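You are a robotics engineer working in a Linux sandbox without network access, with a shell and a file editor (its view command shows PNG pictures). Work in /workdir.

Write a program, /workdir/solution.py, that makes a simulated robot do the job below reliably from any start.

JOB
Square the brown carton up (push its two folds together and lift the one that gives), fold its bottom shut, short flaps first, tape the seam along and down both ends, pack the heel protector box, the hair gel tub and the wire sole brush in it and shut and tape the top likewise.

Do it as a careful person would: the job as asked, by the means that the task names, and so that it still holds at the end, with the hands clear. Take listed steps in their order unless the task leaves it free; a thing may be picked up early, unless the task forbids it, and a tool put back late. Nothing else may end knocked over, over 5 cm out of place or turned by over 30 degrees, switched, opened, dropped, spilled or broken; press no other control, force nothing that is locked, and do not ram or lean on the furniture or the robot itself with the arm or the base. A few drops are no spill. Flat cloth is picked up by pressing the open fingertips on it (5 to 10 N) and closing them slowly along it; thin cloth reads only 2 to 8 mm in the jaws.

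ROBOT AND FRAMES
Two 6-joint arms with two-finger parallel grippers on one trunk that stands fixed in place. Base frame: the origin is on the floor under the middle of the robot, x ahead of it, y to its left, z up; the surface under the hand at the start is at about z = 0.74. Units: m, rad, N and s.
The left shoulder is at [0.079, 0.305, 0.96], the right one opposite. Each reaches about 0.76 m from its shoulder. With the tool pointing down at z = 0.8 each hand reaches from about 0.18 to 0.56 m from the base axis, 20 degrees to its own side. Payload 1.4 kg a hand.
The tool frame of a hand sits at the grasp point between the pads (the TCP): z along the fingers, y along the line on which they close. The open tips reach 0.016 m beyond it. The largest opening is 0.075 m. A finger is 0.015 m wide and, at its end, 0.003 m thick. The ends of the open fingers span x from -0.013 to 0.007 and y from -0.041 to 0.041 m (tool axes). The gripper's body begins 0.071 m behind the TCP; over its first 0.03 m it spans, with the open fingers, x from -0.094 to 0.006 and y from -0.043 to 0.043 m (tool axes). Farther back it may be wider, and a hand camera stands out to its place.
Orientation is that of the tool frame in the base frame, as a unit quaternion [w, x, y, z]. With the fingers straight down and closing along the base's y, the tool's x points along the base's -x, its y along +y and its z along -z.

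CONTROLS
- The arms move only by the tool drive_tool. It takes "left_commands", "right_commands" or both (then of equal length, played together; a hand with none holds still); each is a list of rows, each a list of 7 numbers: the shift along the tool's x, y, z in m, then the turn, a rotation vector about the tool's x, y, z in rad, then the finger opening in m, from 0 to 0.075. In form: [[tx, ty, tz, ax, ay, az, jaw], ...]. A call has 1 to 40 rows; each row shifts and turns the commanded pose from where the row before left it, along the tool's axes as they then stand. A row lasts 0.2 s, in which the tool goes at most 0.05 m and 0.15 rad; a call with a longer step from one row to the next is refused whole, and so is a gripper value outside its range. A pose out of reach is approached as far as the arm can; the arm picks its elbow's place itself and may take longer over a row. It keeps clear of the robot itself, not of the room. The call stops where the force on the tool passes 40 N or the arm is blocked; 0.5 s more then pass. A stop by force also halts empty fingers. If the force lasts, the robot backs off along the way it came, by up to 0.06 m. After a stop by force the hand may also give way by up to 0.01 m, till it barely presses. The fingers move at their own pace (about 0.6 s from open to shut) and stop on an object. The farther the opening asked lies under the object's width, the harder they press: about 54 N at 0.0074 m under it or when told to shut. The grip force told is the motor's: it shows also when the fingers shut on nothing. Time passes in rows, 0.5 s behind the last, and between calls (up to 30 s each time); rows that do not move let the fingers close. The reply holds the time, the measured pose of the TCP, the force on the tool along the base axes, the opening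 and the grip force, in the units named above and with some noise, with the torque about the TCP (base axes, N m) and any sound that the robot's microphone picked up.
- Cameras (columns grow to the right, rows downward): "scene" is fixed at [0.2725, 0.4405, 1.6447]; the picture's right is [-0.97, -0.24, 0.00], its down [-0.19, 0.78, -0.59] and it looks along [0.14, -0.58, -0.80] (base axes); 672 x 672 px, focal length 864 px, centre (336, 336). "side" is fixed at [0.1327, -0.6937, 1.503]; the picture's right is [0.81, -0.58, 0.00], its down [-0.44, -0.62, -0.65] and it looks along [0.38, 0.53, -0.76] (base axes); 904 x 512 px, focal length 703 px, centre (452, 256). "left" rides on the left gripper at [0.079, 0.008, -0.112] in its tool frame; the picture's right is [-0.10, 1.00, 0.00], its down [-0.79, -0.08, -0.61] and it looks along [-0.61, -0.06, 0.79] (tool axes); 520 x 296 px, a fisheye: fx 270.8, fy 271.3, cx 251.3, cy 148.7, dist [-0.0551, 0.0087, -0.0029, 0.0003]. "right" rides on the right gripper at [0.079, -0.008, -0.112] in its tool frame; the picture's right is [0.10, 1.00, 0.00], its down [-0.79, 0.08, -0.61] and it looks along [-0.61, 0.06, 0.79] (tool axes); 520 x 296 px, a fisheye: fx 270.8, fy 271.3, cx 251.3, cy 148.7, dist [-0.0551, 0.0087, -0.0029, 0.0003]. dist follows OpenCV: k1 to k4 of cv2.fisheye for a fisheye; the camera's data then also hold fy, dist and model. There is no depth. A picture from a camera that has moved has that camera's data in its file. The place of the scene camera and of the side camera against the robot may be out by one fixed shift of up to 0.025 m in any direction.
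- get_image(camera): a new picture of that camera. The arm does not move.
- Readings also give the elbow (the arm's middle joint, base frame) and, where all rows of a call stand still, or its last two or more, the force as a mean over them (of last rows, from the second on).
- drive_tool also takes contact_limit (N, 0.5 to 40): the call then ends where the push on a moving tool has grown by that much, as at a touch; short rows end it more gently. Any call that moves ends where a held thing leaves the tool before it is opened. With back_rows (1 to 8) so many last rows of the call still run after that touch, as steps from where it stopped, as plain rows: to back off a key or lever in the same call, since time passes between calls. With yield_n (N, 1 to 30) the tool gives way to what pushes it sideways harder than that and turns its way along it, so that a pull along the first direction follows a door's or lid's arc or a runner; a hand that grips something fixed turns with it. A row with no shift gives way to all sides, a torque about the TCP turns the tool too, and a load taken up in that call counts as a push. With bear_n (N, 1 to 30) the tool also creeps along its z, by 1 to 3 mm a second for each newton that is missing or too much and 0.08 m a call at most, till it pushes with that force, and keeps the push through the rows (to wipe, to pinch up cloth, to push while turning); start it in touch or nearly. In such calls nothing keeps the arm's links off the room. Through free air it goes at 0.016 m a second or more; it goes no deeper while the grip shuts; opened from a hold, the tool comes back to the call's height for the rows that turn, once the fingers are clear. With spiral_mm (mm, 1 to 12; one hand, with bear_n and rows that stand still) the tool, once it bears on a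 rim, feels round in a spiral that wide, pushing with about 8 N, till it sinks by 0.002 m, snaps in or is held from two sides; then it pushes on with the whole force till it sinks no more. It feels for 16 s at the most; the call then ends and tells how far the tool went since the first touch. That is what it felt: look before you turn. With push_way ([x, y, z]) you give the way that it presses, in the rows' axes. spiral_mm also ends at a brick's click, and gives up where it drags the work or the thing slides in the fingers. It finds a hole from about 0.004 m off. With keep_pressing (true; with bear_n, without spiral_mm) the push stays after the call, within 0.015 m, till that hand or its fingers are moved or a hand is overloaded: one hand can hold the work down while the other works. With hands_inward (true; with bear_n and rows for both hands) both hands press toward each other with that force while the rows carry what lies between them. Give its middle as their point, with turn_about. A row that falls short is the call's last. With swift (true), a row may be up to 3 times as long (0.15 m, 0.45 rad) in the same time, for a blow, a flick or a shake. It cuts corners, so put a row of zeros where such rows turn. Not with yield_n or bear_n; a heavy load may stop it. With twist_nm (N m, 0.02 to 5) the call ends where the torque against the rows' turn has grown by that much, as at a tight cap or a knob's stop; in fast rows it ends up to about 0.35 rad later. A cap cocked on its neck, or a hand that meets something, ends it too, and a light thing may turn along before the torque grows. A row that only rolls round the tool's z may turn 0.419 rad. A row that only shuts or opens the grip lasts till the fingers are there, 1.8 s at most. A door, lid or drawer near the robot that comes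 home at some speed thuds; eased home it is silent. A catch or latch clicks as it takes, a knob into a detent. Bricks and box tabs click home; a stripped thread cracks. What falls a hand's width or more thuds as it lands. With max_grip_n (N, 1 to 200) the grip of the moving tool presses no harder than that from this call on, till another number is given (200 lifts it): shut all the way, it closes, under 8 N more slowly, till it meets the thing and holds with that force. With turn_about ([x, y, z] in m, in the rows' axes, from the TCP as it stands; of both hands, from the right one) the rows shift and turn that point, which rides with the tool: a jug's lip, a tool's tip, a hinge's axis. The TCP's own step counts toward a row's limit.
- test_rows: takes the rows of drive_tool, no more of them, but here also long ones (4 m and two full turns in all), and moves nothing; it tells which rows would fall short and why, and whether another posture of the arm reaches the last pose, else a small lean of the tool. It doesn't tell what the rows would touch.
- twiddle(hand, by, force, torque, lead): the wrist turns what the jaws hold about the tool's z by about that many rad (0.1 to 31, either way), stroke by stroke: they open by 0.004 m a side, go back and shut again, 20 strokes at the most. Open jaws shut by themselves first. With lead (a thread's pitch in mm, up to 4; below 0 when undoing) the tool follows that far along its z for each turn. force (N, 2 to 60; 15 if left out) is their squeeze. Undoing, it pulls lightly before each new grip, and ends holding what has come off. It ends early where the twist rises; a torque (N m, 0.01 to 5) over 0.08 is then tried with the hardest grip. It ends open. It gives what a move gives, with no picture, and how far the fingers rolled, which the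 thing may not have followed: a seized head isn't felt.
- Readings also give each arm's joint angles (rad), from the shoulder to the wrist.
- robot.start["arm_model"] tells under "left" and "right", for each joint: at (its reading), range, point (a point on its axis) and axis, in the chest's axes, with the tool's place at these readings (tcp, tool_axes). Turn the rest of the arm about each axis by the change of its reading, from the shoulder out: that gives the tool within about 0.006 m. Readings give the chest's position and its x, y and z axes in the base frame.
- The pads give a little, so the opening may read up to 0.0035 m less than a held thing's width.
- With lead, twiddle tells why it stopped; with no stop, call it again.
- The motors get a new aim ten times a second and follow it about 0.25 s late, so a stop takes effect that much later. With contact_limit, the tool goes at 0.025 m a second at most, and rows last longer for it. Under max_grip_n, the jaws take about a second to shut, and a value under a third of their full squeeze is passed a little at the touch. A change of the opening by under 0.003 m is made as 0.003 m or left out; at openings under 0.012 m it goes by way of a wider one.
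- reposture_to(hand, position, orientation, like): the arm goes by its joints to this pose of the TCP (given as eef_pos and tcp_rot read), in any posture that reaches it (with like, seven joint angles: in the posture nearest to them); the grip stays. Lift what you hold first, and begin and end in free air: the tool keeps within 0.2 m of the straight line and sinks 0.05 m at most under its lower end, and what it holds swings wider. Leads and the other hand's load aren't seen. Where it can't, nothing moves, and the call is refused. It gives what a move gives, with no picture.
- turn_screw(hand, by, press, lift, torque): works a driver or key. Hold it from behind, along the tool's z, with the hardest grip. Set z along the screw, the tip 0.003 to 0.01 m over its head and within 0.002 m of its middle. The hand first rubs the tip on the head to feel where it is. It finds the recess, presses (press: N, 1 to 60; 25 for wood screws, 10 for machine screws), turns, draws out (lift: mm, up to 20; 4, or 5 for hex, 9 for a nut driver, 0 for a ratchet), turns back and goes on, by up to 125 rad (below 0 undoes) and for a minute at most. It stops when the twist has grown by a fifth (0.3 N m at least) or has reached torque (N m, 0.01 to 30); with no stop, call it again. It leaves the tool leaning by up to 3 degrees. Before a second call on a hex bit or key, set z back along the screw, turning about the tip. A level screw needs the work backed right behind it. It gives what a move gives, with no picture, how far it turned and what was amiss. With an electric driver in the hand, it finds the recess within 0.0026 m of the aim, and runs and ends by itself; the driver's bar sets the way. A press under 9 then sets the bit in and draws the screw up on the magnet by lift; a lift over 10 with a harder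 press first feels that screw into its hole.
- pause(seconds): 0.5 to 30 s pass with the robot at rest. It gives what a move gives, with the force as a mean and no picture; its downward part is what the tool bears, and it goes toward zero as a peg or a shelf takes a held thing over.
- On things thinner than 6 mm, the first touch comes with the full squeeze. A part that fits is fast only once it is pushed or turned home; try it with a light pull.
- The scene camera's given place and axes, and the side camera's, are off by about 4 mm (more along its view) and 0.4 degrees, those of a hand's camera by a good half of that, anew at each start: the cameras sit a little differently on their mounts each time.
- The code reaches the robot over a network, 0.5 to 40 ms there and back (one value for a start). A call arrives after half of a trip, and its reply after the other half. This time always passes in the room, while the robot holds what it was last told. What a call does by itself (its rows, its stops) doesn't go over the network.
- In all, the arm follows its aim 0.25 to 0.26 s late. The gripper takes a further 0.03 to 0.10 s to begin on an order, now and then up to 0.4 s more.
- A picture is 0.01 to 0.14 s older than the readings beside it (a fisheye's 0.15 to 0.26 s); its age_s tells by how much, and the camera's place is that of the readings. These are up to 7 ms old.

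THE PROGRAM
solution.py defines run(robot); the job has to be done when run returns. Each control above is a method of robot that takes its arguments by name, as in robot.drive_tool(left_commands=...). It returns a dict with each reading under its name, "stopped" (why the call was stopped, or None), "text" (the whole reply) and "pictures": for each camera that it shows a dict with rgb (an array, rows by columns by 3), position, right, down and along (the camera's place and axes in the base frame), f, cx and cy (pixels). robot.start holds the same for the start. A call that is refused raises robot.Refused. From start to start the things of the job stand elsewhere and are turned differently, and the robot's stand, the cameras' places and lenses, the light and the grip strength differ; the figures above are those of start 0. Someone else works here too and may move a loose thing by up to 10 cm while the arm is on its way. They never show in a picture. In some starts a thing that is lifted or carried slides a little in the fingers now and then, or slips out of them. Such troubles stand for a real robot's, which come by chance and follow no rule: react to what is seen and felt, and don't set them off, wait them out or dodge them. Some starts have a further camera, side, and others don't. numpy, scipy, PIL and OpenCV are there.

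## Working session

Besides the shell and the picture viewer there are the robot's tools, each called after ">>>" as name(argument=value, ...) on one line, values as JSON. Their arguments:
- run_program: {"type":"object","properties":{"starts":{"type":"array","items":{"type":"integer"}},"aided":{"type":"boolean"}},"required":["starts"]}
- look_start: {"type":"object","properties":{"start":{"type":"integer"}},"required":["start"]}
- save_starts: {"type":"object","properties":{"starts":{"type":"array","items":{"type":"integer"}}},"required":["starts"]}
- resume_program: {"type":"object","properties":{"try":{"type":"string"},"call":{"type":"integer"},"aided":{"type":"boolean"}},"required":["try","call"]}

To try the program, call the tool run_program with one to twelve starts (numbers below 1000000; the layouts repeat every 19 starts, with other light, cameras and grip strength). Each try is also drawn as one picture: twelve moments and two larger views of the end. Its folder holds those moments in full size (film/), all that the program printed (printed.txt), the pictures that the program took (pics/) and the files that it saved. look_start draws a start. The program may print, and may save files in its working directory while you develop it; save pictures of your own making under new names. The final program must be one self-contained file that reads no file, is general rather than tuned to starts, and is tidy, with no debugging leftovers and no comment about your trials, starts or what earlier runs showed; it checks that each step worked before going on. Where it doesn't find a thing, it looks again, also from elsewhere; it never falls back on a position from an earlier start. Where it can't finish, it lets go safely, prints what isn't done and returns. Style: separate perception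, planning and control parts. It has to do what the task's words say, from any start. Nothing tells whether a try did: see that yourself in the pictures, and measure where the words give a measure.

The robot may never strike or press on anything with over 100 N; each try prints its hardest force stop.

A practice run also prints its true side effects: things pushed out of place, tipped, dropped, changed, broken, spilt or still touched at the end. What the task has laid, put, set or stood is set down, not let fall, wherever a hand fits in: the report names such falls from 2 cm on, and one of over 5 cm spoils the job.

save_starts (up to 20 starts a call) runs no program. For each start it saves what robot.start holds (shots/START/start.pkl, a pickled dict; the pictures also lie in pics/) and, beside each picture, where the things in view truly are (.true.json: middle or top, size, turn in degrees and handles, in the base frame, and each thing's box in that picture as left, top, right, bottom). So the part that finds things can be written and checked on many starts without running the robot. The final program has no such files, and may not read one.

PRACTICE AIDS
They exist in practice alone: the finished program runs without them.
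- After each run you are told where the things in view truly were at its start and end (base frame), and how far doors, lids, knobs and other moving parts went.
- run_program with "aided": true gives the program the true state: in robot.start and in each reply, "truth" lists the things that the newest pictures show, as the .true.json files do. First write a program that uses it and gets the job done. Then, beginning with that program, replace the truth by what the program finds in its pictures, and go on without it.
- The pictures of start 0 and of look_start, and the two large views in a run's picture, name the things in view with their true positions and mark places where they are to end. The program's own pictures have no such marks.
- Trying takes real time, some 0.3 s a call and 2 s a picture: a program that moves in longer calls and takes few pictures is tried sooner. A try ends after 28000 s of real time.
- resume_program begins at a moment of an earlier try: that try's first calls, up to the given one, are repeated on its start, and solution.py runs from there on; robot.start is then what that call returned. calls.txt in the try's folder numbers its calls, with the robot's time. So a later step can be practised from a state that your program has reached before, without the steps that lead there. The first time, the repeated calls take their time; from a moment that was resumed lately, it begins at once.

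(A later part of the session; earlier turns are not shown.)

>>> run_program(starts=[141,142,143,144,145,146,147,148,149,150,151,152])

```text
start 141: the program ran to its end; ended at 1020 s after 931 calls; force stops 0; side effects: none; picture: runs/127_start141/film.png
truly, at the start (base frame, m): brown carton middle [0.475, -0.103, 0.742], turned -110.0 degrees; heel protector box middle [0.516, 0.125, 0.764], turned 3.0 degrees; brown carton inside top [0.436, -0.089, 0.808], turned -110.0 degrees; hair gel tub middle [0.452, 0.201, 0.766], turned 0.0 degrees; wire sole brush middle [0.492, 0.28, 0.761], turned -3.0 degrees; brown carton back bottom flap middle [0.355, -0.198, 0.75], turned to 0.0 degrees (shut 90.0, open 0.0); brown carton right bottom flap middle [0.347, -0.232, 0.744], turned to -0.0 degrees (shut 90.0, open 0.0); brown carton front bottom flap middle [0.399, -0.075, 0.742], turned to 0.0 degrees (shut 90.0, open 0.0); brown carton left bottom flap middle [0.414, -0.044, 0.748], turned to 0.0 degrees (shut 90.0, open 0.0); brown carton back wall middle [0.432, -0.225, 0.75], turned to 178.0 degrees (shut 90.0, open 0.0); brown carton right wall middle [0.42, -0.258, 0.744], turned to 2.0 degrees (shut 90.0, open 0.0); brown carton left wall middle [0.487, -0.07, 0.748], turned to 2.0 degrees (shut 90.0, open 0.0); brown carton back top flap middle [0.508, -0.252, 0.75], turned to 0.0 degrees (shut 90.0, open 0.0); brown carton right top flap middle [0.493, -0.284, 0.744], turned to -0.0 degrees (shut 90.0, open 0.0); brown carton front top flap middle [0.552, -0.13, 0.742], turned to 0.0 degrees (shut 90.0, open 0.0); brown carton left top flap middle [0.56, -0.096, 0.748], turned to 0.0 degrees (shut 90.0, open 0.0)
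truly, at the end (base frame, m): brown carton middle [0.527, -0.17, 0.79], turned -51.0 degrees; red tape gun middle [0.49, -0.482, 0.769], turned -24.0 degrees; goods board middle [0.492, 0.198, 0.744], turned 0.0 degrees; brown carton back wall middle [0.424, -0.255, 0.79], turned to 90.6 degrees (shut 90.0, open 0.0); brown carton back top flap middle [0.45, -0.234, 0.838], turned to 90.1 degrees (shut 90.0, open 0.0); brown carton right top flap middle [0.518, -0.265, 0.834], turned to 89.8 degrees (shut 90.0, open 0.0); brown carton right wall middle [0.539, -0.291, 0.79], turned to 89.4 degrees (shut 90.0, open 0.0); brown carton left top flap middle [0.432, -0.159, 0.834], turned to 89.8 degrees (shut 90.0, open 0.0); brown carton front top flap middle [0.501, -0.19, 0.838], turned to 90.2 degrees (shut 90.0, open 0.0)
truly, parts that move: brown carton back bottom flap turns from 90 (shut) to 0 (open) degrees: 0 at the start, -20 to 90.4 on the way, 90 at the end; brown carton right bottom flap turns from 90 (shut) to 0 (open) degrees: -0 at the start, -2.4 to 98.9 on the way, 89.6 at the end; brown carton front bottom flap turns from 90 (shut) to 0 (open) degrees: 0 at the start, -0.3 to 90.4 on the way, 89.8 at the end; brown carton left bottom flap turns from 90 (shut) to 0 (open) degrees: 0 at the start, -23 to 159.4 on the way, 89.6 at the end; brown carton back wall turns from 90 (shut) to 0 (open) degrees: 178 at the start, 45 to 178 on the way, 90.6 at the end; brown carton right wall turns from 90 (shut) to 0 (open) degrees: 2 at the start, 2 to 135 on the way, 89.4 at the end; brown carton left wall turns from 90 (shut) to 0 (open) degrees: 2 at the start, 2 to 135 on the way, 89.4 at the end; brown carton back top flap turns from 90 (shut) to 0 (open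) degrees: 0 at the start, -0.7 to 90.2 on the way, 90.1 at the end
Done: finding the things
Done: laying the tape gun ready
Done: squaring the carton up
Done: shutting and taping the bottom
Done: turning the carton over
A step did not work: the heel protector box is not where it was
Done: packing the heel protector box
Done: packing the hair gel tub
Done: packing the wire sole brush
Done: shutting and taping the top
Done: putting the tape gun back
The job is done.

start 142: the program ran to its end; ended at 1050 s after 887 calls; force stops 0; side effects: none; picture: runs/127_start142/film.png
truly, at the start (base frame, m): brown carton middle [0.45, -0.177, 0.742], turned -119.0 degrees; heel protector box middle [0.491, 0.165, 0.764], turned 99.0 degrees; brown carton inside top [0.413, -0.157, 0.808], turned -119.0 degrees; hair gel tub middle [0.423, 0.093, 0.766], turned 96.0 degrees; wire sole brush middle [0.34, 0.125, 0.761], turned 93.0 degrees; brown carton front bottom flap middle [0.379, -0.138, 0.742], turned to 0.0 degrees (shut 90.0, open 0.0); brown carton left bottom flap middle [0.399, -0.109, 0.748], turned to 0.0 degrees (shut 90.0, open 0.0); brown carton back bottom flap middle [0.317, -0.252, 0.75], turned to 0.0 degrees (shut 90.0, open 0.0); goods board middle [0.422, 0.133, 0.744], turned 96.0 degrees; brown carton left wall middle [0.467, -0.147, 0.748], turned to 2.0 degrees (shut 90.0, open 0.0); brown carton back wall middle [0.388, -0.291, 0.75], turned to 178.0 degrees (shut 90.0, open 0.0); brown carton right bottom flap middle [0.303, -0.285, 0.744], turned to -0.0 degrees (shut 90.0, open 0.0); brown carton right wall middle [0.371, -0.322, 0.744], turned to 2.0 degrees (shut 90.0, open 0.0); brown carton left top flap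 middle [0.535, -0.184, 0.748], turned to 0.0 degrees (shut 90.0, open 0.0); brown carton front top flap middle [0.522, -0.216, 0.742], turned to 0.0 degrees (shut 90.0, open 0.0); brown carton back top flap middle [0.46, -0.33, 0.75], turned to 0.0 degrees (shut 90.0, open 0.0)
truly, at the end (base frame, m): brown carton middle [0.527, -0.17, 0.79], turned -54.0 degrees; red tape gun middle [0.467, -0.534, 0.769], turned 11.0 degrees; goods board middle [0.422, 0.133, 0.744], turned 96.0 degrees; brown carton back wall middle [0.42, -0.25, 0.79], turned to 90.5 degrees (shut 90.0, open 0.0); brown carton back top flap middle [0.447, -0.23, 0.838], turned to 90.0 degrees (shut 90.0, open 0.0); brown carton right top flap middle [0.514, -0.265, 0.834], turned to 89.7 degrees (shut 90.0, open 0.0); brown carton right wall middle [0.534, -0.292, 0.79], turned to 89.5 degrees (shut 90.0, open 0.0); brown carton front top flap middle [0.5, -0.19, 0.838], turned to 90.1 degrees (shut 90.0, open 0.0); brown carton left top flap middle [0.433, -0.155, 0.834], turned to 89.7 degrees (shut 90.0, open 0.0)
truly, parts that move: brown carton front bottom flap turns from 90 (shut) to 0 (open) degrees: 0 at the start, -1.3 to 90.4 on the way, 89.9 at the end; brown carton left bottom flap turns from 90 (shut) to 0 (open) degrees: 0 at the start, -23.4 to 159.4 on the way, 89.6 at the end; brown carton back bottom flap turns from 90 (shut) to 0 (open) degrees: 0 at the start, -21.9 to 90.4 on the way, 90 at the end; brown carton left wall turns from 90 (shut) to 0 (open) degrees: 2 at the start, 2 to 135 on the way, 89.5 at the end; brown carton back wall turns from 90 (shut) to 0 (open) degrees: 178 at the start, 45 to 178 on the way, 90.5 at the end; brown carton right bottom flap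 turns from 90 (shut) to 0 (open) degrees: -0 at the start, -2.9 to 103.3 on the way, 89.6 at the end; brown carton right wall turns from 90 (shut) to 0 (open) degrees: 2 at the start, 2 to 135 on the way, 89.5 at the end; brown carton left top flap turns from 90 (shut) to 0 (open) degrees: 0 at the start, -22.9 to 157.8 on the way, 89.7 at the end
Done: finding the things
Done: laying the tape gun ready
Done: squaring the carton up
Done: shutting and taping the bottom
Done: turning the carton over
Done: packing the heel protector box
Done: packing the hair gel tub
Done: packing the wire sole brush
Done: shutting and taping the top
Done: putting the tape gun back
The job is done.

start 143: the program ran to its end; ended at 947 s after 851 calls; force stops 0; side effects: none; picture: runs/127_start143/film.png
truly, at the start (base frame, m): brown carton middle [0.514, -0.263, 0.742], turned -95.0 degrees; heel protector box middle [0.371, 0.094, 0.764], turned -123.0 degrees; brown carton inside top [0.472, -0.26, 0.808], turned -95.0 degrees; hair gel tub middle [0.47, 0.103, 0.766], turned -126.0 degrees; wire sole brush middle [0.51, 0.024, 0.761], turned -129.0 degrees; brown carton front bottom flap middle [0.433, -0.256, 0.742], turned to 0.0 degrees (shut 90.0, open 0.0); brown carton left bottom flap middle [0.44, -0.221, 0.748], turned to 0.0 degrees (shut 90.0, open 0.0); brown carton back bottom flap middle [0.421, -0.385, 0.75], turned to 0.0 degrees (shut 90.0, open 0.0); brown carton right bottom flap middle [0.422, -0.421, 0.744], turned to -0.0 degrees (shut 90.0, open 0.0); brown carton left wall middle [0.517, -0.228, 0.748], turned to 2.0 degrees (shut 90.0, open 0.0); brown carton back wall middle [0.502, -0.393, 0.75], turned to 178.0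 degrees (shut 90.0, open 0.0); brown carton right wall middle [0.499, -0.428, 0.744], turned to 2.0 degrees (shut 90.0, open 0.0); brown carton left top flap middle [0.594, -0.235, 0.748], turned to 0.0 degrees (shut 90.0, open 0.0); brown carton front top flap middle [0.595, -0.271, 0.742], turned to 0.0 degrees (shut 90.0, open 0.0); brown carton back top flap middle [0.583, -0.4, 0.75], turned to 0.0 degrees (shut 90.0, open 0.0); brown carton right top flap middle [0.576, -0.435, 0.744], turned to -0.0 degrees (shut 90.0, open 0.0)
truly, at the end (base frame, m): brown carton middle [0.522, -0.174, 0.79], turned -54.0 degrees; red tape gun middle [0.515, -0.655, 0.769], turned 7.0 degrees; brown carton back wall middle [0.415, -0.253, 0.79], turned to 90.4 degrees (shut 90.0, open 0.0); brown carton back top flap middle [0.441, -0.234, 0.838], turned to 90.1 degrees (shut 90.0, open 0.0); goods board middle [0.444, 0.072, 0.744], turned -126.0 degrees; brown carton right top flap middle [0.509, -0.269, 0.835], turned to 89.7 degrees (shut 90.0, open 0.0); brown carton right wall middle [0.528, -0.296, 0.79], turned to 89.6 degrees (shut 90.0, open 0.0); brown carton front top flap middle [0.495, -0.194, 0.838], turned to 90.1 degrees (shut 90.0, open 0.0); brown carton left top flap middle [0.428, -0.158, 0.835], turned to 89.7 degrees (shut 90.0, open 0.0)
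truly, parts that move: brown carton front bottom flap turns from 90 (shut) to 0 (open) degrees: 0 at the start, -1.1 to 90.4 on the way, 89.6 at the end; brown carton left bottom flap turns from 90 (shut) to 0 (open) degrees: 0 at the start, -23.7 to 157.4 on the way, 89.6 at the end; brown carton back bottom flap turns from 90 (shut) to 0 (open) degrees: 0 at the start, -19.1 to 90.4 on the way, 89.7 at the end; brown carton right bottom flap turns from 90 (shut) to 0 (open) degrees: -0 at the start, -1.4 to 101 on the way, 89.6 at the end; brown carton left wall turns from 90 (shut) to 0 (open) degrees: 2 at the start, 2 to 135 on the way, 89.6 at the end; brown carton back wall turns from 90 (shut) to 0 (open) degrees: 178 at the start, 45 to 178 on the way, 90.4 at the end; brown carton right wall turns from 90 (shut) to 0 (open) degrees: 2 at the start, 2 to 135 on the way, 89.6 at the end; brown carton left top flap turns from 90 (shut) to 0 (open) degrees: 0 at the start, -23.9 to 158.1 on the way, 89.7 at the end
Done: finding the things
Done: laying the tape gun ready
Done: squaring the carton up
Done: shutting and taping the bottom
Done: turning the carton over
Done: packing the heel protector box
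Done: packing the hair gel tub
Done: packing the wire sole brush
Done: shutting and taping the top
Done: putting the tape gun back
The job is done.

start 144: the program ran to its end; ended at 953 s after 855 calls; force stops 0; side effects: none; picture: runs/127_start144/film.png
truly, at the start (base frame, m): brown carton middle [0.448, -0.204, 0.742], turned -82.0 degrees; heel protector box middle [0.532, 0.171, 0.764], turned 146.0 degrees; brown carton inside top [0.407, -0.21, 0.808], turned -82.0 degrees; hair gel tub middle [0.538, 0.072, 0.766], turned 143.0 degrees; wire sole brush middle [0.459, 0.034, 0.761], turned 140.0 degrees; brown carton front bottom flap middle [0.368, -0.215, 0.742], turned to 0.0 degrees (shut 90.0, open 0.0); brown carton left bottom flap middle [0.367, -0.18, 0.748], turned to 0.0 degrees (shut 90.0, open 0.0); brown carton back bottom flap middle [0.386, -0.344, 0.75], turned to 0.0 degrees (shut 90.0, open 0.0); brown carton left wall middle [0.443, -0.169, 0.748], turned to 2.0 degrees (shut 90.0, open 0.0); brown carton right bottom flap middle [0.394, -0.378, 0.744], turned to -0.0 degrees (shut 90.0, open 0.0); brown carton back wall middle [0.466, -0.333, 0.75], turned to 178.0 degrees (shut 90.0, open 0.0); brown carton right wall middle [0.471, -0.368, 0.744], turned to 2.0 degrees (shut 90.0, open 0.0); brown carton left top flap middle [0.52, -0.158, 0.748], turned to 0.0 degrees (shut 90.0, open 0.0); brown carton front top flap middle [0.529, -0.193, 0.742], turned to 0.0 degrees (shut 90.0, open 0.0); brown carton back top flap middle [0.547, -0.321, 0.75], turned to 0.0 degrees (shut 90.0, open 0.0); brown carton right top flap middle [0.548, -0.357, 0.744], turned to -0.0 degrees (shut 90.0, open 0.0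)
truly, at the end (base frame, m): brown carton middle [0.525, -0.183, 0.79], turned -53.0 degrees; red tape gun middle [0.512, -0.568, 0.769], turned -22.0 degrees; brown carton back wall middle [0.418, -0.264, 0.79], turned to 90.9 degrees (shut 90.0, open 0.0); brown carton back top flap middle [0.445, -0.244, 0.84], turned to 87.1 degrees (shut 90.0, open 0.0); brown carton right top flap middle [0.512, -0.279, 0.834], turned to 89.5 degrees (shut 90.0, open 0.0); goods board middle [0.511, 0.103, 0.744], turned 143.0 degrees; brown carton right wall middle [0.532, -0.305, 0.79], turned to 89.1 degrees (shut 90.0, open 0.0); brown carton front top flap middle [0.498, -0.203, 0.84], turned to 87.4 degrees (shut 90.0, open 0.0); brown carton left top flap middle [0.431, -0.168, 0.833], turned to 91.8 degrees (shut 90.0, open 0.0)
truly, parts that move: brown carton front bottom flap turns from 90 (shut) to 0 (open) degrees: 0 at the start, -0.5 to 90.4 on the way, 89.8 at the end; brown carton left bottom flap turns from 90 (shut) to 0 (open) degrees: 0 at the start, -23 to 162 on the way, 89.6 at the end; brown carton back bottom flap turns from 90 (shut) to 0 (open) degrees: 0 at the start, -20.4 to 90.4 on the way, 90 at the end; brown carton left wall turns from 90 (shut) to 0 (open) degrees: 2 at the start, 2 to 135 on the way, 89.1 at the end; brown carton right bottom flap turns from 90 (shut) to 0 (open) degrees: -0 at the start, -3.4 to 100.1 on the way, 89.6 at the end; brown carton back wall turns from 90 (shut) to 0 (open) degrees: 178 at the start, 45 to 178 on the way, 90.9 at the end; brown carton right wall turns from 90 (shut) to 0 (open) degrees: 2 at the start, 2 to 135 on the way, 89.1 at the end; brown carton left top flap turns from 90 (shut) to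 0 (open) degrees: 0 at the start, -23.8 to 161.5 on the way, 91.8 at the end
Done: finding the things
Done: laying the tape gun ready
Done: squaring the carton up
Done: shutting and taping the bottom
Done: turning the carton over
Done: packing the heel protector box
Done: packing the hair gel tub
Done: packing the wire sole brush
Done: shutting and taping the top
Done: putting the tape gun back
The job is done.

start 145: the program ran to its end; ended at 962 s after 872 calls; force stops 0; side effects: none; picture: runs/127_start145/film.png
truly, at the start (base frame, m): brown carton middle [0.475, -0.248, 0.742], turned -103.0 degrees; heel protector box middle [0.478, 0.128, 0.764], turned 171.0 degrees; brown carton inside top [0.434, -0.239, 0.808], turned -103.0 degrees; hair gel tub middle [0.526, 0.041, 0.766], turned 168.0 degrees; wire sole brush middle [0.47, -0.028, 0.761], turned 165.0 degrees; brown carton front bottom flap middle [0.396, -0.23, 0.742], turned to 0.0 degrees (shut 90.0, open 0.0); brown carton left bottom flap middle [0.408, -0.196, 0.748], turned to 0.0 degrees (shut 90.0, open 0.0); brown carton back bottom flap middle [0.366, -0.356, 0.75], turned to 0.0 degrees (shut 90.0, open 0.0); brown carton left wall middle [0.483, -0.214, 0.748], turned to 2.0 degrees (shut 90.0, open 0.0); brown carton right bottom flap middle [0.361, -0.391, 0.744], turned to -0.0 degrees (shut 90.0, open 0.0); brown carton back wall middle [0.445, -0.375, 0.75], turned to 178.0 degrees (shut 90.0, open 0.0); brown carton right wall middle [0.437, -0.409, 0.744], turned to 2.0 degrees (shut 90.0, open 0.0); brown carton left top flap middle [0.558, -0.232, 0.748], turned to 0.0 degrees (shut 90.0, open 0.0); brown carton front top flap middle [0.554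, -0.267, 0.742], turned to 0.0 degrees (shut 90.0, open 0.0); brown carton back top flap middle [0.524, -0.394, 0.75], turned to 0.0 degrees (shut 90.0, open 0.0); brown carton right top flap middle [0.512, -0.427, 0.744], turned to -0.0 degrees (shut 90.0, open 0.0)
truly, at the end (base frame, m): brown carton middle [0.527, -0.174, 0.79], turned -55.0 degrees; brown carton back wall middle [0.419, -0.252, 0.79], turned to 90.8 degrees (shut 90.0, open 0.0); brown carton back top flap middle [0.446, -0.233, 0.838], turned to 90.2 degrees (shut 90.0, open 0.0); red tape gun middle [0.575, -0.596, 0.769], turned 7.0 degrees; brown carton right top flap middle [0.512, -0.27, 0.834], turned to 89.9 degrees (shut 90.0, open 0.0); brown carton right wall middle [0.532, -0.297, 0.79], turned to 89.2 degrees (shut 90.0, open 0.0); goods board middle [0.489, 0.057, 0.744], turned 167.0 degrees; brown carton front top flap middle [0.5, -0.193, 0.838], turned to 90.1 degrees (shut 90.0, open 0.0); brown carton left top flap middle [0.434, -0.157, 0.834], turned to 89.9 degrees (shut 90.0, open 0.0)
truly, parts that move: brown carton front bottom flap turns from 90 (shut) to 0 (open) degrees: 0 at the start, -0.6 to 90.4 on the way, 89.9 at the end; brown carton left bottom flap turns from 90 (shut) to 0 (open) degrees: 0 at the start, -23.4 to 159.9 on the way, 89.6 at the end; brown carton back bottom flap turns from 90 (shut) to 0 (open) degrees: 0 at the start, -18.1 to 90.4 on the way, 90 at the end; brown carton left wall turns from 90 (shut) to 0 (open) degrees: 2 at the start, 2 to 135 on the way, 89.2 at the end; brown carton right bottom flap turns from 90 (shut) to 0 (open) degrees: -0 at the start, -1.2 to 103.9 on the way, 89.6 at the end; brown carton back wall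 turns from 90 (shut) to 0 (open) degrees: 178 at the start, 45 to 178 on the way, 90.8 at the end; brown carton right wall turns from 90 (shut) to 0 (open) degrees: 2 at the start, 2 to 135 on the way, 89.2 at the end; brown carton left top flap turns from 90 (shut) to 0 (open) degrees: 0 at the start, -24 to 158.1 on the way, 89.9 at the end
Done: finding the things
Done: laying the tape gun ready
Done: squaring the carton up
Done: shutting and taping the bottom
Done: turning the carton over
Done: packing the heel protector box
Done: packing the hair gel tub
Done: packing the wire sole brush
Done: shutting and taping the top
Done: putting the tape gun back
The job is done.

start 146: the program ran to its end; ended at 944 s after 863 calls; force stops 0; side effects: none; picture: runs/127_start146/film.png
truly, at the start (base frame, m): brown carton middle [0.476, -0.146, 0.742], turned -74.0 degrees; heel protector box middle [0.394, 0.05, 0.764], turned -67.0 degrees; brown carton inside top [0.436, -0.158, 0.808], turned -74.0 degrees; hair gel tub middle [0.442, 0.137, 0.766], turned -70.0 degrees; wire sole brush middle [0.53, 0.126, 0.761], turned -73.0 degrees; goods board middle [0.453, 0.098, 0.744], turned -70.0 degrees; brown carton left bottom flap middle [0.392, -0.133, 0.748], turned to 0.0 degrees (shut 90.0, open 0.0); brown carton front bottom flap middle [0.398, -0.168, 0.742], turned to 0.0 degrees (shut 90.0, open 0.0); brown carton left wall middle [0.467, -0.112, 0.748], turned to 2.0 degrees (shut 90.0, open 0.0); brown carton back bottom flap middle [0.433, -0.293, 0.75], turned to 0.0 degrees (shut 90.0, open 0.0); brown carton back wall middle [0.511, -0.271, 0.75], turned to 178.0 degrees (shut 90.0, open 0.0); brown carton left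 top flap middle [0.541, -0.091, 0.748], turned to 0.0 degrees (shut 90.0, open 0.0); brown carton front top flap middle [0.555, -0.124, 0.742], turned to 0.0 degrees (shut 90.0, open 0.0); brown carton back top flap middle [0.59, -0.249, 0.75], turned to 0.0 degrees (shut 90.0, open 0.0)
truly, at the end (base frame, m): brown carton middle [0.534, -0.186, 0.79], turned -55.0 degrees; red tape gun middle [0.52, -0.524, 0.769], turned -2.0 degrees; brown carton back wall middle [0.425, -0.264, 0.79], turned to 90.4 degrees (shut 90.0, open 0.0); goods board middle [0.453, 0.098, 0.744], turned -70.0 degrees; brown carton back top flap middle [0.452, -0.245, 0.838], turned to 90.0 degrees (shut 90.0, open 0.0); brown carton right top flap middle [0.519, -0.281, 0.834], turned to 89.7 degrees (shut 90.0, open 0.0); brown carton right wall middle [0.538, -0.308, 0.79], turned to 89.6 degrees (shut 90.0, open 0.0); brown carton front top flap middle [0.506, -0.205, 0.838], turned to 90.0 degrees (shut 90.0, open 0.0); brown carton left top flap middle [0.44, -0.169, 0.834], turned to 89.7 degrees (shut 90.0, open 0.0)
truly, parts that move: brown carton left bottom flap turns from 90 (shut) to 0 (open) degrees: 0 at the start, -23.5 to 156.9 on the way, 89.6 at the end; brown carton front bottom flap turns from 90 (shut) to 0 (open) degrees: 0 at the start, -1.2 to 90.4 on the way, 89.9 at the end; brown carton left wall turns from 90 (shut) to 0 (open) degrees: 2 at the start, 2 to 135 on the way, 89.6 at the end; brown carton back bottom flap turns from 90 (shut) to 0 (open) degrees: 0 at the start, -19.5 to 90.4 on the way, 90 at the end; brown carton back wall turns from 90 (shut) to 0 (open) degrees: 178 at the start, 45 to 178 on the way, 90.4 at the end; brown carton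 left top flap turns from 90 (shut) to 0 (open) degrees: 0 at the start, -23.8 to 157.8 on the way, 89.7 at the end; brown carton front top flap turns from 90 (shut) to 0 (open) degrees: 0 at the start, -17 to 90.1 on the way, 90 at the end; brown carton back top flap turns from 90 (shut) to 0 (open) degrees: 0 at the start, -0.4 to 90.2 on the way, 90 at the end
Done: finding the things
Done: laying the tape gun ready
A step did not work: no fold gives
Done: squaring the carton up
Done: shutting and taping the bottom
Done: turning the carton over
Done: packing the heel protector box
Done: packing the hair gel tub
Done: packing the wire sole brush
Done: shutting and taping the top
Done: putting the tape gun back
The job is done.

start 147: the program ran to its end; ended at 950 s after 857 calls; force stops 0; side effects: none; picture: runs/127_start147/film.png
truly, at the start (base frame, m): brown carton middle [0.374, -0.094, 0.742], turned -74.0 degrees; heel protector box middle [0.385, 0.137, 0.764], turned 23.0 degrees; brown carton inside top [0.334, -0.106, 0.808], turned -74.0 degrees; hair gel tub middle [0.299, 0.186, 0.766], turned 20.0 degrees; wire sole brush middle [0.31, 0.274, 0.761], turned 17.0 degrees; goods board middle [0.337, 0.197, 0.744], turned 20.0 degrees; brown carton left bottom flap middle [0.29, -0.082, 0.748], turned to 0.0 degrees (shut 90.0, open 0.0); brown carton front bottom flap middle [0.296, -0.117, 0.742], turned to 0.0 degrees (shut 90.0, open 0.0); brown carton left wall middle [0.364, -0.061, 0.748], turned to 2.0 degrees (shut 90.0, open 0.0); brown carton left top flap middle [0.439, -0.039, 0.748], turned to 0.0 degrees (shut 90.0, open 0.0); brown carton back bottom flap middle [0.333, -0.242, 0.75], turned to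 0.0 degrees (shut 90.0, open 0.0); brown carton front top flap middle [0.452, -0.072, 0.742], turned to 0.0 degrees (shut 90.0, open 0.0); brown carton back wall middle [0.411, -0.219, 0.75], turned to 178.0 degrees (shut 90.0, open 0.0); brown carton right bottom flap middle [0.346, -0.274, 0.744], turned to -0.0 degrees (shut 90.0, open 0.0); brown carton right wall middle [0.421, -0.253, 0.744], turned to 2.0 degrees (shut 90.0, open 0.0); brown carton back top flap middle [0.489, -0.196, 0.75], turned to 0.0 degrees (shut 90.0, open 0.0)
truly, at the end (base frame, m): brown carton middle [0.539, -0.191, 0.79], turned -52.0 degrees; red tape gun middle [0.384, -0.405, 0.769], turned -21.0 degrees; goods board middle [0.337, 0.197, 0.744], turned 20.0 degrees; brown carton back wall middle [0.434, -0.274, 0.79], turned to 90.3 degrees (shut 90.0, open 0.0); brown carton back top flap middle [0.46, -0.253, 0.838], turned to 90.2 degrees (shut 90.0, open 0.0); brown carton right top flap middle [0.528, -0.287, 0.834], turned to 89.8 degrees (shut 90.0, open 0.0); brown carton right wall middle [0.549, -0.313, 0.79], turned to 89.7 degrees (shut 90.0, open 0.0); brown carton left top flap middle [0.444, -0.178, 0.834], turned to 90.7 degrees (shut 90.0, open 0.0); brown carton front top flap middle [0.513, -0.212, 0.838], turned to 90.2 degrees (shut 90.0, open 0.0)
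truly, parts that move: brown carton left bottom flap turns from 90 (shut) to 0 (open) degrees: 0 at the start, -23.4 to 155.6 on the way, 89.6 at the end; brown carton front bottom flap turns from 90 (shut) to 0 (open) degrees: 0 at the start, -0.6 to 90.4 on the way, 89.9 at the end; brown carton left wall turns from 90 (shut) to 0 (open) degrees: 2 at the start, 2 to 135 on the way, 89.7 at the end; brown carton left top flap turns from 90 (shut) to 0 (open) degrees: 0 at the start, -23.5 to 159.6 on the way, 90.7 at the end; brown carton back bottom flap turns from 90 (shut) to 0 (open) degrees: 0 at the start, -18.7 to 90.3 on the way, 90 at the end; brown carton front top flap turns from 90 (shut) to 0 (open) degrees: 0 at the start, -16.3 to 90.2 on the way, 90.2 at the end; brown carton back wall turns from 90 (shut) to 0 (open) degrees: 178 at the start, 45 to 178 on the way, 90.3 at the end; brown carton right bottom flap turns from 90 (shut) to 0 (open) degrees: -0 at the start, -2.3 to 99.1 on the way, 89.6 at the end
Done: finding the things
Done: laying the tape gun ready
Done: squaring the carton up
Done: shutting and taping the bottom
Done: turning the carton over
Done: packing the heel protector box
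Done: packing the hair gel tub
Done: packing the wire sole brush
Done: shutting and taping the top
Done: putting the tape gun back
The job is done.

start 148: the program ran to its end; ended at 1149 s after 1020 calls; force stops 2, the hardest at 40 N; side effects: none; picture: runs/127_start148/film.png
truly, at the start (base frame, m): brown carton middle [0.442, -0.12, 0.742], turned -86.0 degrees; heel protector box middle [0.568, 0.175, 0.764], turned 72.0 degrees; brown carton inside top [0.4, -0.123, 0.808], turned -86.0 degrees; hair gel tub middle [0.475, 0.141, 0.766], turned 69.0 degrees; wire sole brush middle [0.416, 0.207, 0.761], turned 66.0 degrees; brown carton front bottom flap middle [0.361, -0.125, 0.742], turned to 0.0 degrees (shut 90.0, open 0.0); brown carton left bottom flap middle [0.362, -0.09, 0.748], turned to 0.0 degrees (shut 90.0, open 0.0); brown carton back bottom flap middle [0.369, -0.255, 0.75], turned to 0.0 degrees (shut 90.0, open 0.0); brown carton left wall middle [0.44, -0.085, 0.748], turned to 2.0 degrees (shut 90.0, open 0.0); brown carton back wall middle [0.45, -0.25, 0.75], turned to 178.0 degrees (shut 90.0, open 0.0); brown carton right bottom flap middle [0.375, -0.29, 0.744], turned to -0.0 degrees (shut 90.0, open 0.0); brown carton right wall middle [0.452, -0.285, 0.744], turned to 2.0 degrees (shut 90.0, open 0.0); brown carton left top flap middle [0.517, -0.08, 0.748], turned to 0.0 degrees (shut 90.0, open 0.0); brown carton front top flap middle [0.523, -0.115, 0.742], turned to 0.0 degrees (shut 90.0, open 0.0); brown carton back top flap middle [0.531, -0.245, 0.75], turned to 0.0 degrees (shut 90.0, open 0.0); brown carton right top flap middle [0.53, -0.28, 0.744], turned to -0.0 degrees (shut 90.0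, open 0.0)
truly, at the end (base frame, m): brown carton middle [0.527, -0.18, 0.79], turned -55.0 degrees; red tape gun middle [0.485, -0.499, 0.769], turned 6.0 degrees; goods board middle [0.492, 0.177, 0.744], turned 69.0 degrees; brown carton back wall middle [0.418, -0.257, 0.79], turned to 90.6 degrees (shut 90.0, open 0.0); brown carton back top flap middle [0.445, -0.238, 0.838], turned to 90.2 degrees (shut 90.0, open 0.0); brown carton right top flap middle [0.511, -0.275, 0.834], turned to 89.9 degrees (shut 90.0, open 0.0); brown carton right wall middle [0.53, -0.302, 0.79], turned to 89.4 degrees (shut 90.0, open 0.0); brown carton front top flap middle [0.5, -0.199, 0.838], turned to 90.3 degrees (shut 90.0, open 0.0); brown carton left top flap middle [0.434, -0.162, 0.834], turned to 89.9 degrees (shut 90.0, open 0.0)
truly, parts that move: brown carton front bottom flap turns from 90 (shut) to 0 (open) degrees: 0 at the start, -0.3 to 90.4 on the way, 89.9 at the end; brown carton left bottom flap turns from 90 (shut) to 0 (open) degrees: 0 at the start, -23.2 to 159.4 on the way, 89.6 at the end; brown carton back bottom flap turns from 90 (shut) to 0 (open) degrees: 0 at the start, -20.1 to 90.4 on the way, 90 at the end; brown carton left wall turns from 90 (shut) to 0 (open) degrees: 2 at the start, 2 to 135 on the way, 89.4 at the end; brown carton back wall turns from 90 (shut) to 0 (open) degrees: 178 at the start, 45 to 178 on the way, 90.6 at the end; brown carton right bottom flap turns from 90 (shut) to 0 (open) degrees: -0 at the start, -2.6 to 99.8 on the way, 89.6 at the end; brown carton right wall turns from 90 (shut) to 0 (open) degrees: 2 at the start, 2 to 135 on the way, 89.4 at the end; brown carton left top flap turns from 90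 (shut) to 0 (open) degrees: 0 at the start, -24.1 to 156.9 on the way, 89.9 at the end
Done: finding the things
Done: laying the tape gun ready
A step did not work: no fold gives
A step did not work: stopped in row 5 (right hand): the force on the tool passed its limit at 40 N (the readings are from after the stop); the commanded pose is now the measured one
A step did not work: stopped in row 5 (left hand): the force on the tool passed its limit at 40 N (the readings are from after the stop); the commanded pose is now the measured one
Done: squaring the carton up
Done: shutting and taping the bottom
Done: turning the carton over
Done: packing the heel protector box
A step did not work: the hair gel tub is not where it was
Done: packing the hair gel tub
Done: packing the wire sole brush
Done: shutting and taping the top
Done: putting the tape gun back
The job is done.

start 149: the program ran to its end; ended at 964 s after 881 calls; force stops 0; side effects: none; picture: runs/127_start149/film.png
truly, at the start (base frame, m): brown carton middle [0.494, -0.196, 0.742], turned -78.0 degrees; heel protector box middle [0.425, 0.193, 0.764], turned -80.0 degrees; brown carton inside top [0.452, -0.204, 0.808], turned -78.0 degrees; hair gel tub middle [0.492, 0.267, 0.766], turned -83.0 degrees; wire sole brush middle [0.575, 0.237, 0.761], turned -86.0 degrees; brown carton left bottom flap middle [0.411, -0.177, 0.748], turned to 0.0 degrees (shut 90.0, open 0.0); brown carton front bottom flap middle [0.414, -0.212, 0.742], turned to 0.0 degrees (shut 90.0, open 0.0); brown carton left wall middle [0.486, -0.161, 0.748], turned to 2.0 degrees (shut 90.0, open 0.0); goods board middle [0.494, 0.227, 0.744], turned -83.0 degrees; brown carton back bottom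 flap middle [0.44, -0.339, 0.75], turned to 0.0 degrees (shut 90.0, open 0.0); brown carton left top flap middle [0.562, -0.146, 0.748], turned to 0.0 degrees (shut 90.0, open 0.0); brown carton front top flap middle [0.573, -0.179, 0.742], turned to 0.0 degrees (shut 90.0, open 0.0); brown carton right bottom flap middle [0.451, -0.373, 0.744], turned to -0.0 degrees (shut 90.0, open 0.0); brown carton back wall middle [0.52, -0.323, 0.75], turned to 178.0 degrees (shut 90.0, open 0.0); brown carton right wall middle [0.527, -0.358, 0.744], turned to 2.0 degrees (shut 90.0, open 0.0); brown carton back top flap middle [0.599, -0.307, 0.75], turned to 0.0 degrees (shut 90.0, open 0.0)
truly, at the end (base frame, m): brown carton middle [0.523, -0.174, 0.79], turned -57.0 degrees; goods board middle [0.494, 0.227, 0.744], turned -83.0 degrees; red tape gun middle [0.553, -0.494, 0.769], turned 7.0 degrees; brown carton back wall middle [0.412, -0.248, 0.79], turned to 90.2 degrees (shut 90.0, open 0.0); brown carton back top flap middle [0.439, -0.23, 0.838], turned to 90.0 degrees (shut 90.0, open 0.0); brown carton right top flap middle [0.505, -0.269, 0.834], turned to 89.6 degrees (shut 90.0, open 0.0); brown carton right wall middle [0.523, -0.296, 0.79], turned to 89.8 degrees (shut 90.0, open 0.0); brown carton front top flap middle [0.496, -0.193, 0.838], turned to 90.0 degrees (shut 90.0, open 0.0); brown carton left top flap middle [0.43, -0.154, 0.832], turned to 93.1 degrees (shut 90.0, open 0.0)
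truly, parts that move: brown carton left bottom flap turns from 90 (shut) to 0 (open) degrees: 0 at the start, -23.3 to 158.5 on the way, 89.6 at the end; brown carton front bottom flap turns from 90 (shut) to 0 (open) degrees: 0 at the start, -0.2 to 90.3 on the way, 89.9 at the end; brown carton left wall turns from 90 (shut) to 0 (open) degrees: 2 at the start, 2 to 135 on the way, 89.8 at the end; brown carton back bottom flap turns from 90 (shut) to 0 (open) degrees: 0 at the start, -20.2 to 90.4 on the way, 90 at the end; brown carton left top flap turns from 90 (shut) to 0 (open) degrees: 0 at the start, -23.4 to 158.7 on the way, 93.1 at the end; brown carton front top flap turns from 90 (shut) to 0 (open) degrees: 0 at the start, -17.1 to 90 on the way, 90 at the end; brown carton right bottom flap turns from 90 (shut) to 0 (open) degrees: -0 at the start, -3.4 to 99.9 on the way, 89.6 at the end; brown carton back wall turns from 90 (shut) to 0 (open) degrees: 178 at the start, 45 to 178 on the way, 90.2 at the end
Done: finding the things
Done: laying the tape gun ready
Done: squaring the carton up
Done: shutting and taping the bottom
Done: turning the carton over
Done: packing the heel protector box
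Done: packing the hair gel tub
Done: packing the wire sole brush
Done: shutting and taping the top
Done: putting the tape gun back
The job is done.

start 150: the program ran to its end; ended at 1053 s after 943 calls; force stops 1, the hardest at 40 N; side effects: none; picture: runs/127_start150/film.png
truly, at the start (base frame, m): brown carton middle [0.415, -0.138, 0.742], turned -111.0 degrees; heel protector box middle [0.236, 0.214, 0.764], turned -86.0 degrees; brown carton inside top [0.376, -0.123, 0.808], turned -111.0 degrees; hair gel tub middle [0.309, 0.281, 0.766], turned -89.0 degrees; wire sole brush middle [0.389, 0.243, 0.761], turned -92.0 degrees; goods board middle [0.308, 0.241, 0.744], turned -89.0 degrees; brown carton left bottom flap middle [0.356, -0.077, 0.748], turned to 0.0 degrees (shut 90.0, open 0.0); brown carton front bottom flap middle [0.339, -0.109, 0.742], turned to 0.0 degrees (shut 90.0, open 0.0); brown carton left wall middle [0.428, -0.105, 0.748], turned to 2.0 degrees (shut 90.0, open 0.0); brown carton back bottom flap middle [0.293, -0.23, 0.75], turned to 0.0 degrees (shut 90.0, open 0.0); brown carton back wall middle [0.368, -0.259, 0.75], turned to 178.0 degrees (shut 90.0, open 0.0); brown carton right bottom flap middle [0.284, -0.264, 0.744], turned to -0.0 degrees (shut 90.0, open 0.0); brown carton left top flap middle [0.5, -0.133, 0.748], turned to 0.0 degrees (shut 90.0, open 0.0); brown carton right wall middle [0.356, -0.292, 0.744], turned to 2.0 degrees (shut 90.0, open 0.0); brown carton front top flap middle [0.491, -0.167, 0.742], turned to 0.0 degrees (shut 90.0, open 0.0); brown carton back top flap middle [0.444, -0.288, 0.75], turned to 0.0 degrees (shut 90.0, open 0.0)
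truly, at the end (base frame, m): brown carton middle [0.529, -0.175, 0.79], turned -54.0 degrees; red tape gun middle [0.381, -0.53, 0.769], turned -6.0 degrees; goods board middle [0.308, 0.241, 0.744], turned -89.0 degrees; brown carton back wall middle [0.421, -0.255, 0.79], turned to 91.1 degrees (shut 90.0, open 0.0); brown carton back top flap middle [0.448, -0.235, 0.838], turned to 90.1 degrees (shut 90.0, open 0.0); brown carton right top flap middle [0.515, -0.271, 0.834], turned to 89.7 degrees (shut 90.0, open 0.0); brown carton right wall middle [0.534, -0.297, 0.79], turned to 88.9 degrees (shut 90.0, open 0.0); brown carton front top flap middle [0.502, -0.194, 0.838], turned to 90.1 degrees (shut 90.0, open 0.0)
truly, parts that move: brown carton left bottom flap turns from 90 (shut) to 0 (open) degrees: 0 at the start, -23.2 to 160.5 on the way, 89.6 at the end; brown carton front bottom flap turns from 90 (shut) to 0 (open) degrees: 0 at the start, -0.6 to 90.4 on the way, 89.7 at the end; brown carton left wall turns from 90 (shut) to 0 (open) degrees: 2 at the start, 2 to 135 on the way, 88.9 at the end; brown carton back bottom flap turns from 90 (shut) to 0 (open) degrees: 0 at the start, -21 to 90.4 on the way, 89.9 at the end; brown carton back wall turns from 90 (shut) to 0 (open) degrees: 178 at the start, 45 to 178 on the way, 91.1 at the end; brown carton right bottom flap turns from 90 (shut) to 0 (open) degrees: -0 at the start, -2 to 98.7 on the way, 89.6 at the end; brown carton left top flap turns from 90 (shut) to 0 (open) degrees: 0 at the start, -23.9 to 161.4 on the way, 89.7 at the end; brown carton right wall turns from 90 (shut) to 0 (open) degrees: 2 at the start, 2 to 135 on the way, 88.9 at the end
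Done: finding the things
Done: laying the tape gun ready
A step did not work: stopped in row 3 (left hand): the force on the tool passed its limit at 40 N (the readings are from after the stop); the commanded pose is now the measured one
Done: squaring the carton up
Done: shutting and taping the bottom
Done: turning the carton over
Done: packing the heel protector box
Done: packing the hair gel tub
Done: packing the wire sole brush
Done: shutting and taping the top
Done: putting the tape gun back
The job is done.

start 151: the program ran to its end; ended at 909 s after 832 calls; force stops 0; side effects: none; picture: runs/127_start151/film.png
truly, at the start (base frame, m): brown carton middle [0.323, -0.25, 0.742], turned -86.0 degrees; heel protector box middle [0.449, 0.093, 0.764], turned 87.0 degrees; brown carton inside top [0.281, -0.253, 0.808], turned -86.0 degrees; hair gel tub middle [0.368, 0.036, 0.766], turned 84.0 degrees; wire sole brush middle [0.293, 0.084, 0.761], turned 81.0 degrees; brown carton front bottom flap middle [0.242, -0.256, 0.742], turned to 0.0 degrees (shut 90.0, open 0.0); brown carton left bottom flap middle [0.243, -0.221, 0.748], turned to 0.0 degrees (shut 90.0, open 0.0); brown carton left wall middle [0.32, -0.215, 0.748], turned to 2.0 degrees (shut 90.0, open 0.0); brown carton back bottom flap middle [0.251, -0.386, 0.75], turned to 0.0 degrees (shut 90.0, open 0.0); brown carton back wall middle [0.332, -0.38, 0.75], turned to 178.0 degrees (shut 90.0, open 0.0); brown carton right bottom flap middle [0.258, -0.42, 0.744], turned to -0.0 degrees (shut 90.0, open 0.0); brown carton left top flap middle [0.398, -0.21, 0.748], turned to 0.0 degrees (shut 90.0, open 0.0); brown carton front top flap middle [0.404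, -0.244, 0.742], turned to 0.0 degrees (shut 90.0, open 0.0); brown carton right wall middle [0.335, -0.415, 0.744], turned to 2.0 degrees (shut 90.0, open 0.0); brown carton back top flap middle [0.413, -0.374, 0.75], turned to 0.0 degrees (shut 90.0, open 0.0); brown carton right top flap middle [0.412, -0.409, 0.744], turned to -0.0 degrees (shut 90.0, open 0.0)
truly, at the end (base frame, m): brown carton middle [0.541, -0.193, 0.79], turned -53.0 degrees; red tape gun middle [0.426, -0.555, 0.769], turned -22.0 degrees; brown carton back wall middle [0.434, -0.273, 0.79], turned to 90.2 degrees (shut 90.0, open 0.0); goods board middle [0.38, 0.075, 0.744], turned 85.0 degrees; brown carton back top flap middle [0.461, -0.254, 0.838], turned to 90.0 degrees (shut 90.0, open 0.0); brown carton right top flap middle [0.529, -0.288, 0.834], turned to 89.7 degrees (shut 90.0, open 0.0); brown carton right wall middle [0.549, -0.315, 0.79], turned to 89.8 degrees (shut 90.0, open 0.0); brown carton back bottom flap middle [0.461, -0.254, 0.742], turned to 89.9 degrees (shut 90.0, open 0.0); brown carton left top flap middle [0.446, -0.178, 0.834], turned to 89.7 degrees (shut 90.0, open 0.0); brown carton front top flap middle [0.514, -0.213, 0.838], turned to 90.1 degrees (shut 90.0, open 0.0)
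truly, parts that move: brown carton front bottom flap turns from 90 (shut) to 0 (open) degrees: 0 at the start, -1.1 to 90.4 on the way, 89.8 at the end; brown carton left bottom flap turns from 90 (shut) to 0 (open) degrees: 0 at the start, -23.3 to 161.2 on the way, 89.6 at the end; brown carton left wall turns from 90 (shut) to 0 (open) degrees: 2 at the start, 2 to 135 on the way, 89.8 at the end; brown carton back bottom flap turns from 90 (shut) to 0 (open) degrees: 0 at the start, -21.9 to 90.3 on the way, 89.9 at the end; brown carton back wall turns from 90 (shut) to 0 (open) degrees: 178 at the start, 45 to 178 on the way, 90.2 at the end; brown carton right bottom flap turns from 90 (shut) to 0 (open) degrees: -0 at the start, -4 to 99.3 on the way, 89.6 at the end; brown carton left top flap turns from 90 (shut) to 0 (open) degrees: 0 at the start, -24.5 to 158.9 on the way, 89.7 at the end; brown carton front top flap turns from 90 (shut) to 0 (open) degrees: 0 at the start, -17.4 to 90.1 on the way, 90.1 at the end
Done: finding the things
Done: laying the tape gun ready
Done: squaring the carton up
Done: shutting and taping the bottom
Done: turning the carton over
Done: packing the heel protector box
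Done: packing the hair gel tub
Done: packing the wire sole brush
Done: shutting and taping the top
Done: putting the tape gun back
The job is done.

start 152: the program ran to its end; ended at 953 s after 875 calls; force stops 0; side effects: none; picture: runs/127_start152/film.png
truly, at the start (base frame, m): brown carton middle [0.43, -0.27, 0.742], turned -58.0 degrees; heel protector box middle [0.326, 0.103, 0.764], turned -165.0 degrees; brown carton inside top [0.394, -0.292, 0.808], turned -58.0 degrees; hair gel tub middle [0.406, 0.044, 0.766], turned -168.0 degrees; wire sole brush middle [0.383, -0.042, 0.761], turned -171.0 degrees; brown carton front bottom flap middle [0.361, -0.312, 0.742], turned to 0.0 degrees (shut 90.0, open 0.0); brown carton left bottom flap middle [0.346, -0.28, 0.748], turned to 0.0 degrees (shut 90.0, open 0.0); brown carton back bottom flap middle [0.429, -0.423, 0.75], turned to 0.0 degrees (shut 90.0, open 0.0); brown carton left wall middle [0.412, -0.24, 0.748], turned to 2.0 degrees (shut 90.0, open 0.0); brown carton back wall middle [0.498, -0.381, 0.75], turned to 178.0 degrees (shut 90.0, open 0.0); brown carton left top flap middle [0.478, -0.199, 0.748], turned to 0.0 degrees (shut 90.0, open 0.0); brown carton front top flap middle [0.499, -0.227, 0.742], turned to 0.0 degrees (shut 90.0, open 0.0); brown carton back top flap middle [0.567, -0.338, 0.75], turned to 0.0 degrees (shut 90.0, open 0.0); red tape gun middle [0.46, -0.673, 0.769], turned 5.0 degrees; goods board middle [0.366, 0.038, 0.744], turned -168.0 degrees
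truly, at the end (base frame, m): brown carton middle [0.524, -0.168, 0.79], turned -57.0 degrees; red tape gun middle [0.465, -0.673, 0.769], turned 5.0 degrees; brown carton back wall middle [0.412, -0.242, 0.79], turned to 90.2 degrees (shut 90.0, open 0.0); brown carton back top flap middle [0.44, -0.224, 0.838], turned to 90.0 degrees (shut 90.0, open 0.0); brown carton right top flap middle [0.506, -0.262, 0.834], turned to 89.6 degrees (shut 90.0, open 0.0); goods board middle [0.366, 0.038, 0.744], turned -168.0 degrees; brown carton right wall middle [0.524, -0.29, 0.79], turned to 89.8 degrees (shut 90.0, open 0.0); brown carton front top flap middle [0.496, -0.186, 0.838], turned to 90.0 degrees (shut 90.0, open 0.0)
truly, parts that move: brown carton front bottom flap turns from 90 (shut) to 0 (open) degrees: 0 at the start, -1.2 to 90.4 on the way, 89.9 at the end; brown carton left bottom flap turns from 90 (shut) to 0 (open) degrees: 0 at the start, -22 to 161.7 on the way, 89.6 at the end; brown carton back bottom flap turns from 90 (shut) to 0 (open) degrees: 0 at the start, -20 to 90.4 on the way, 90 at the end; brown carton left wall turns from 90 (shut) to 0 (open) degrees: 2 at the start, 2 to 135 on the way, 89.8 at the end; brown carton back wall turns from 90 (shut) to 0 (open) degrees: 178 at the start, 45 to 178 on the way, 90.2 at the end; brown carton left top flap turns from 90 (shut) to 0 (open) degrees: 0 at the start, -23.8 to 160.2 on the way, 89.7 at the end; brown carton front top flap turns from 90 (shut) to 0 (open) degrees: 0 at the start, -18.1 to 90 on the way, 90 at the end; brown carton back top flap turns from 90 (shut) to 0 (open) degrees: 0 at the start, -0.9 to 90.1 on the way, 90 at the end
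Done: finding the things
Done: laying the tape gun ready
A step did not work: no fold gives
Done: squaring the carton up
Done: shutting and taping the bottom
Done: turning the carton over
Done: packing the heel protector box
Done: packing the hair gel tub
Done: packing the wire sole brush
Done: shutting and taping the top
Done: putting the tape gun back
The job is done.
```

```bash
cd /workdir; ls runs/127_start144 runs/127_start144/film; ls runs/127_start144/pics | wc -l; ls runs/127_start144/pics | tail -12; tail -3 runs/127_start144/calls.txt; cat runs/127_start144/pics/$(ls runs/127_start144/pics | grep json | tail -1) | head -c 600
```

```text
runs/127_start144:
calls.txt
film
film.png
pics
printed.txt
solution.py

runs/127_start144/film:
00_0s.png
01_145s.png
02_285s.png
03_476s.png
04_567s.png
05_614s.png
06_682s.png
07_742s.png
08_803s.png
09_842s.png
10_925s.png
11_953s.png
554
867_scene.json
867_scene.png
868_side.json
868_side.png
869_right.json
869_right.png
882_scene.json
882_scene.png
883_side.json
883_side.png
884_right.json
884_right.png
853 949.5 s drive_tool
854 950.9 s drive_tool
855 953.0 s drive_tool
{"position": [0.3321, -0.5126, 0.917], "right": [0.3282, 0.9444, -0.0227], "down": [0.5293, -0.1639, 0.8325], "along": [0.7824, -0.2852, -0.5536], "f": 270.8, "cx": 251.3, "cy": 148.7, "fy": 271.3, "dist": [-0.0551, 0.0087, -0.0029, 0.0003], "model": "fisheye", "age_s": 0.198}
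```

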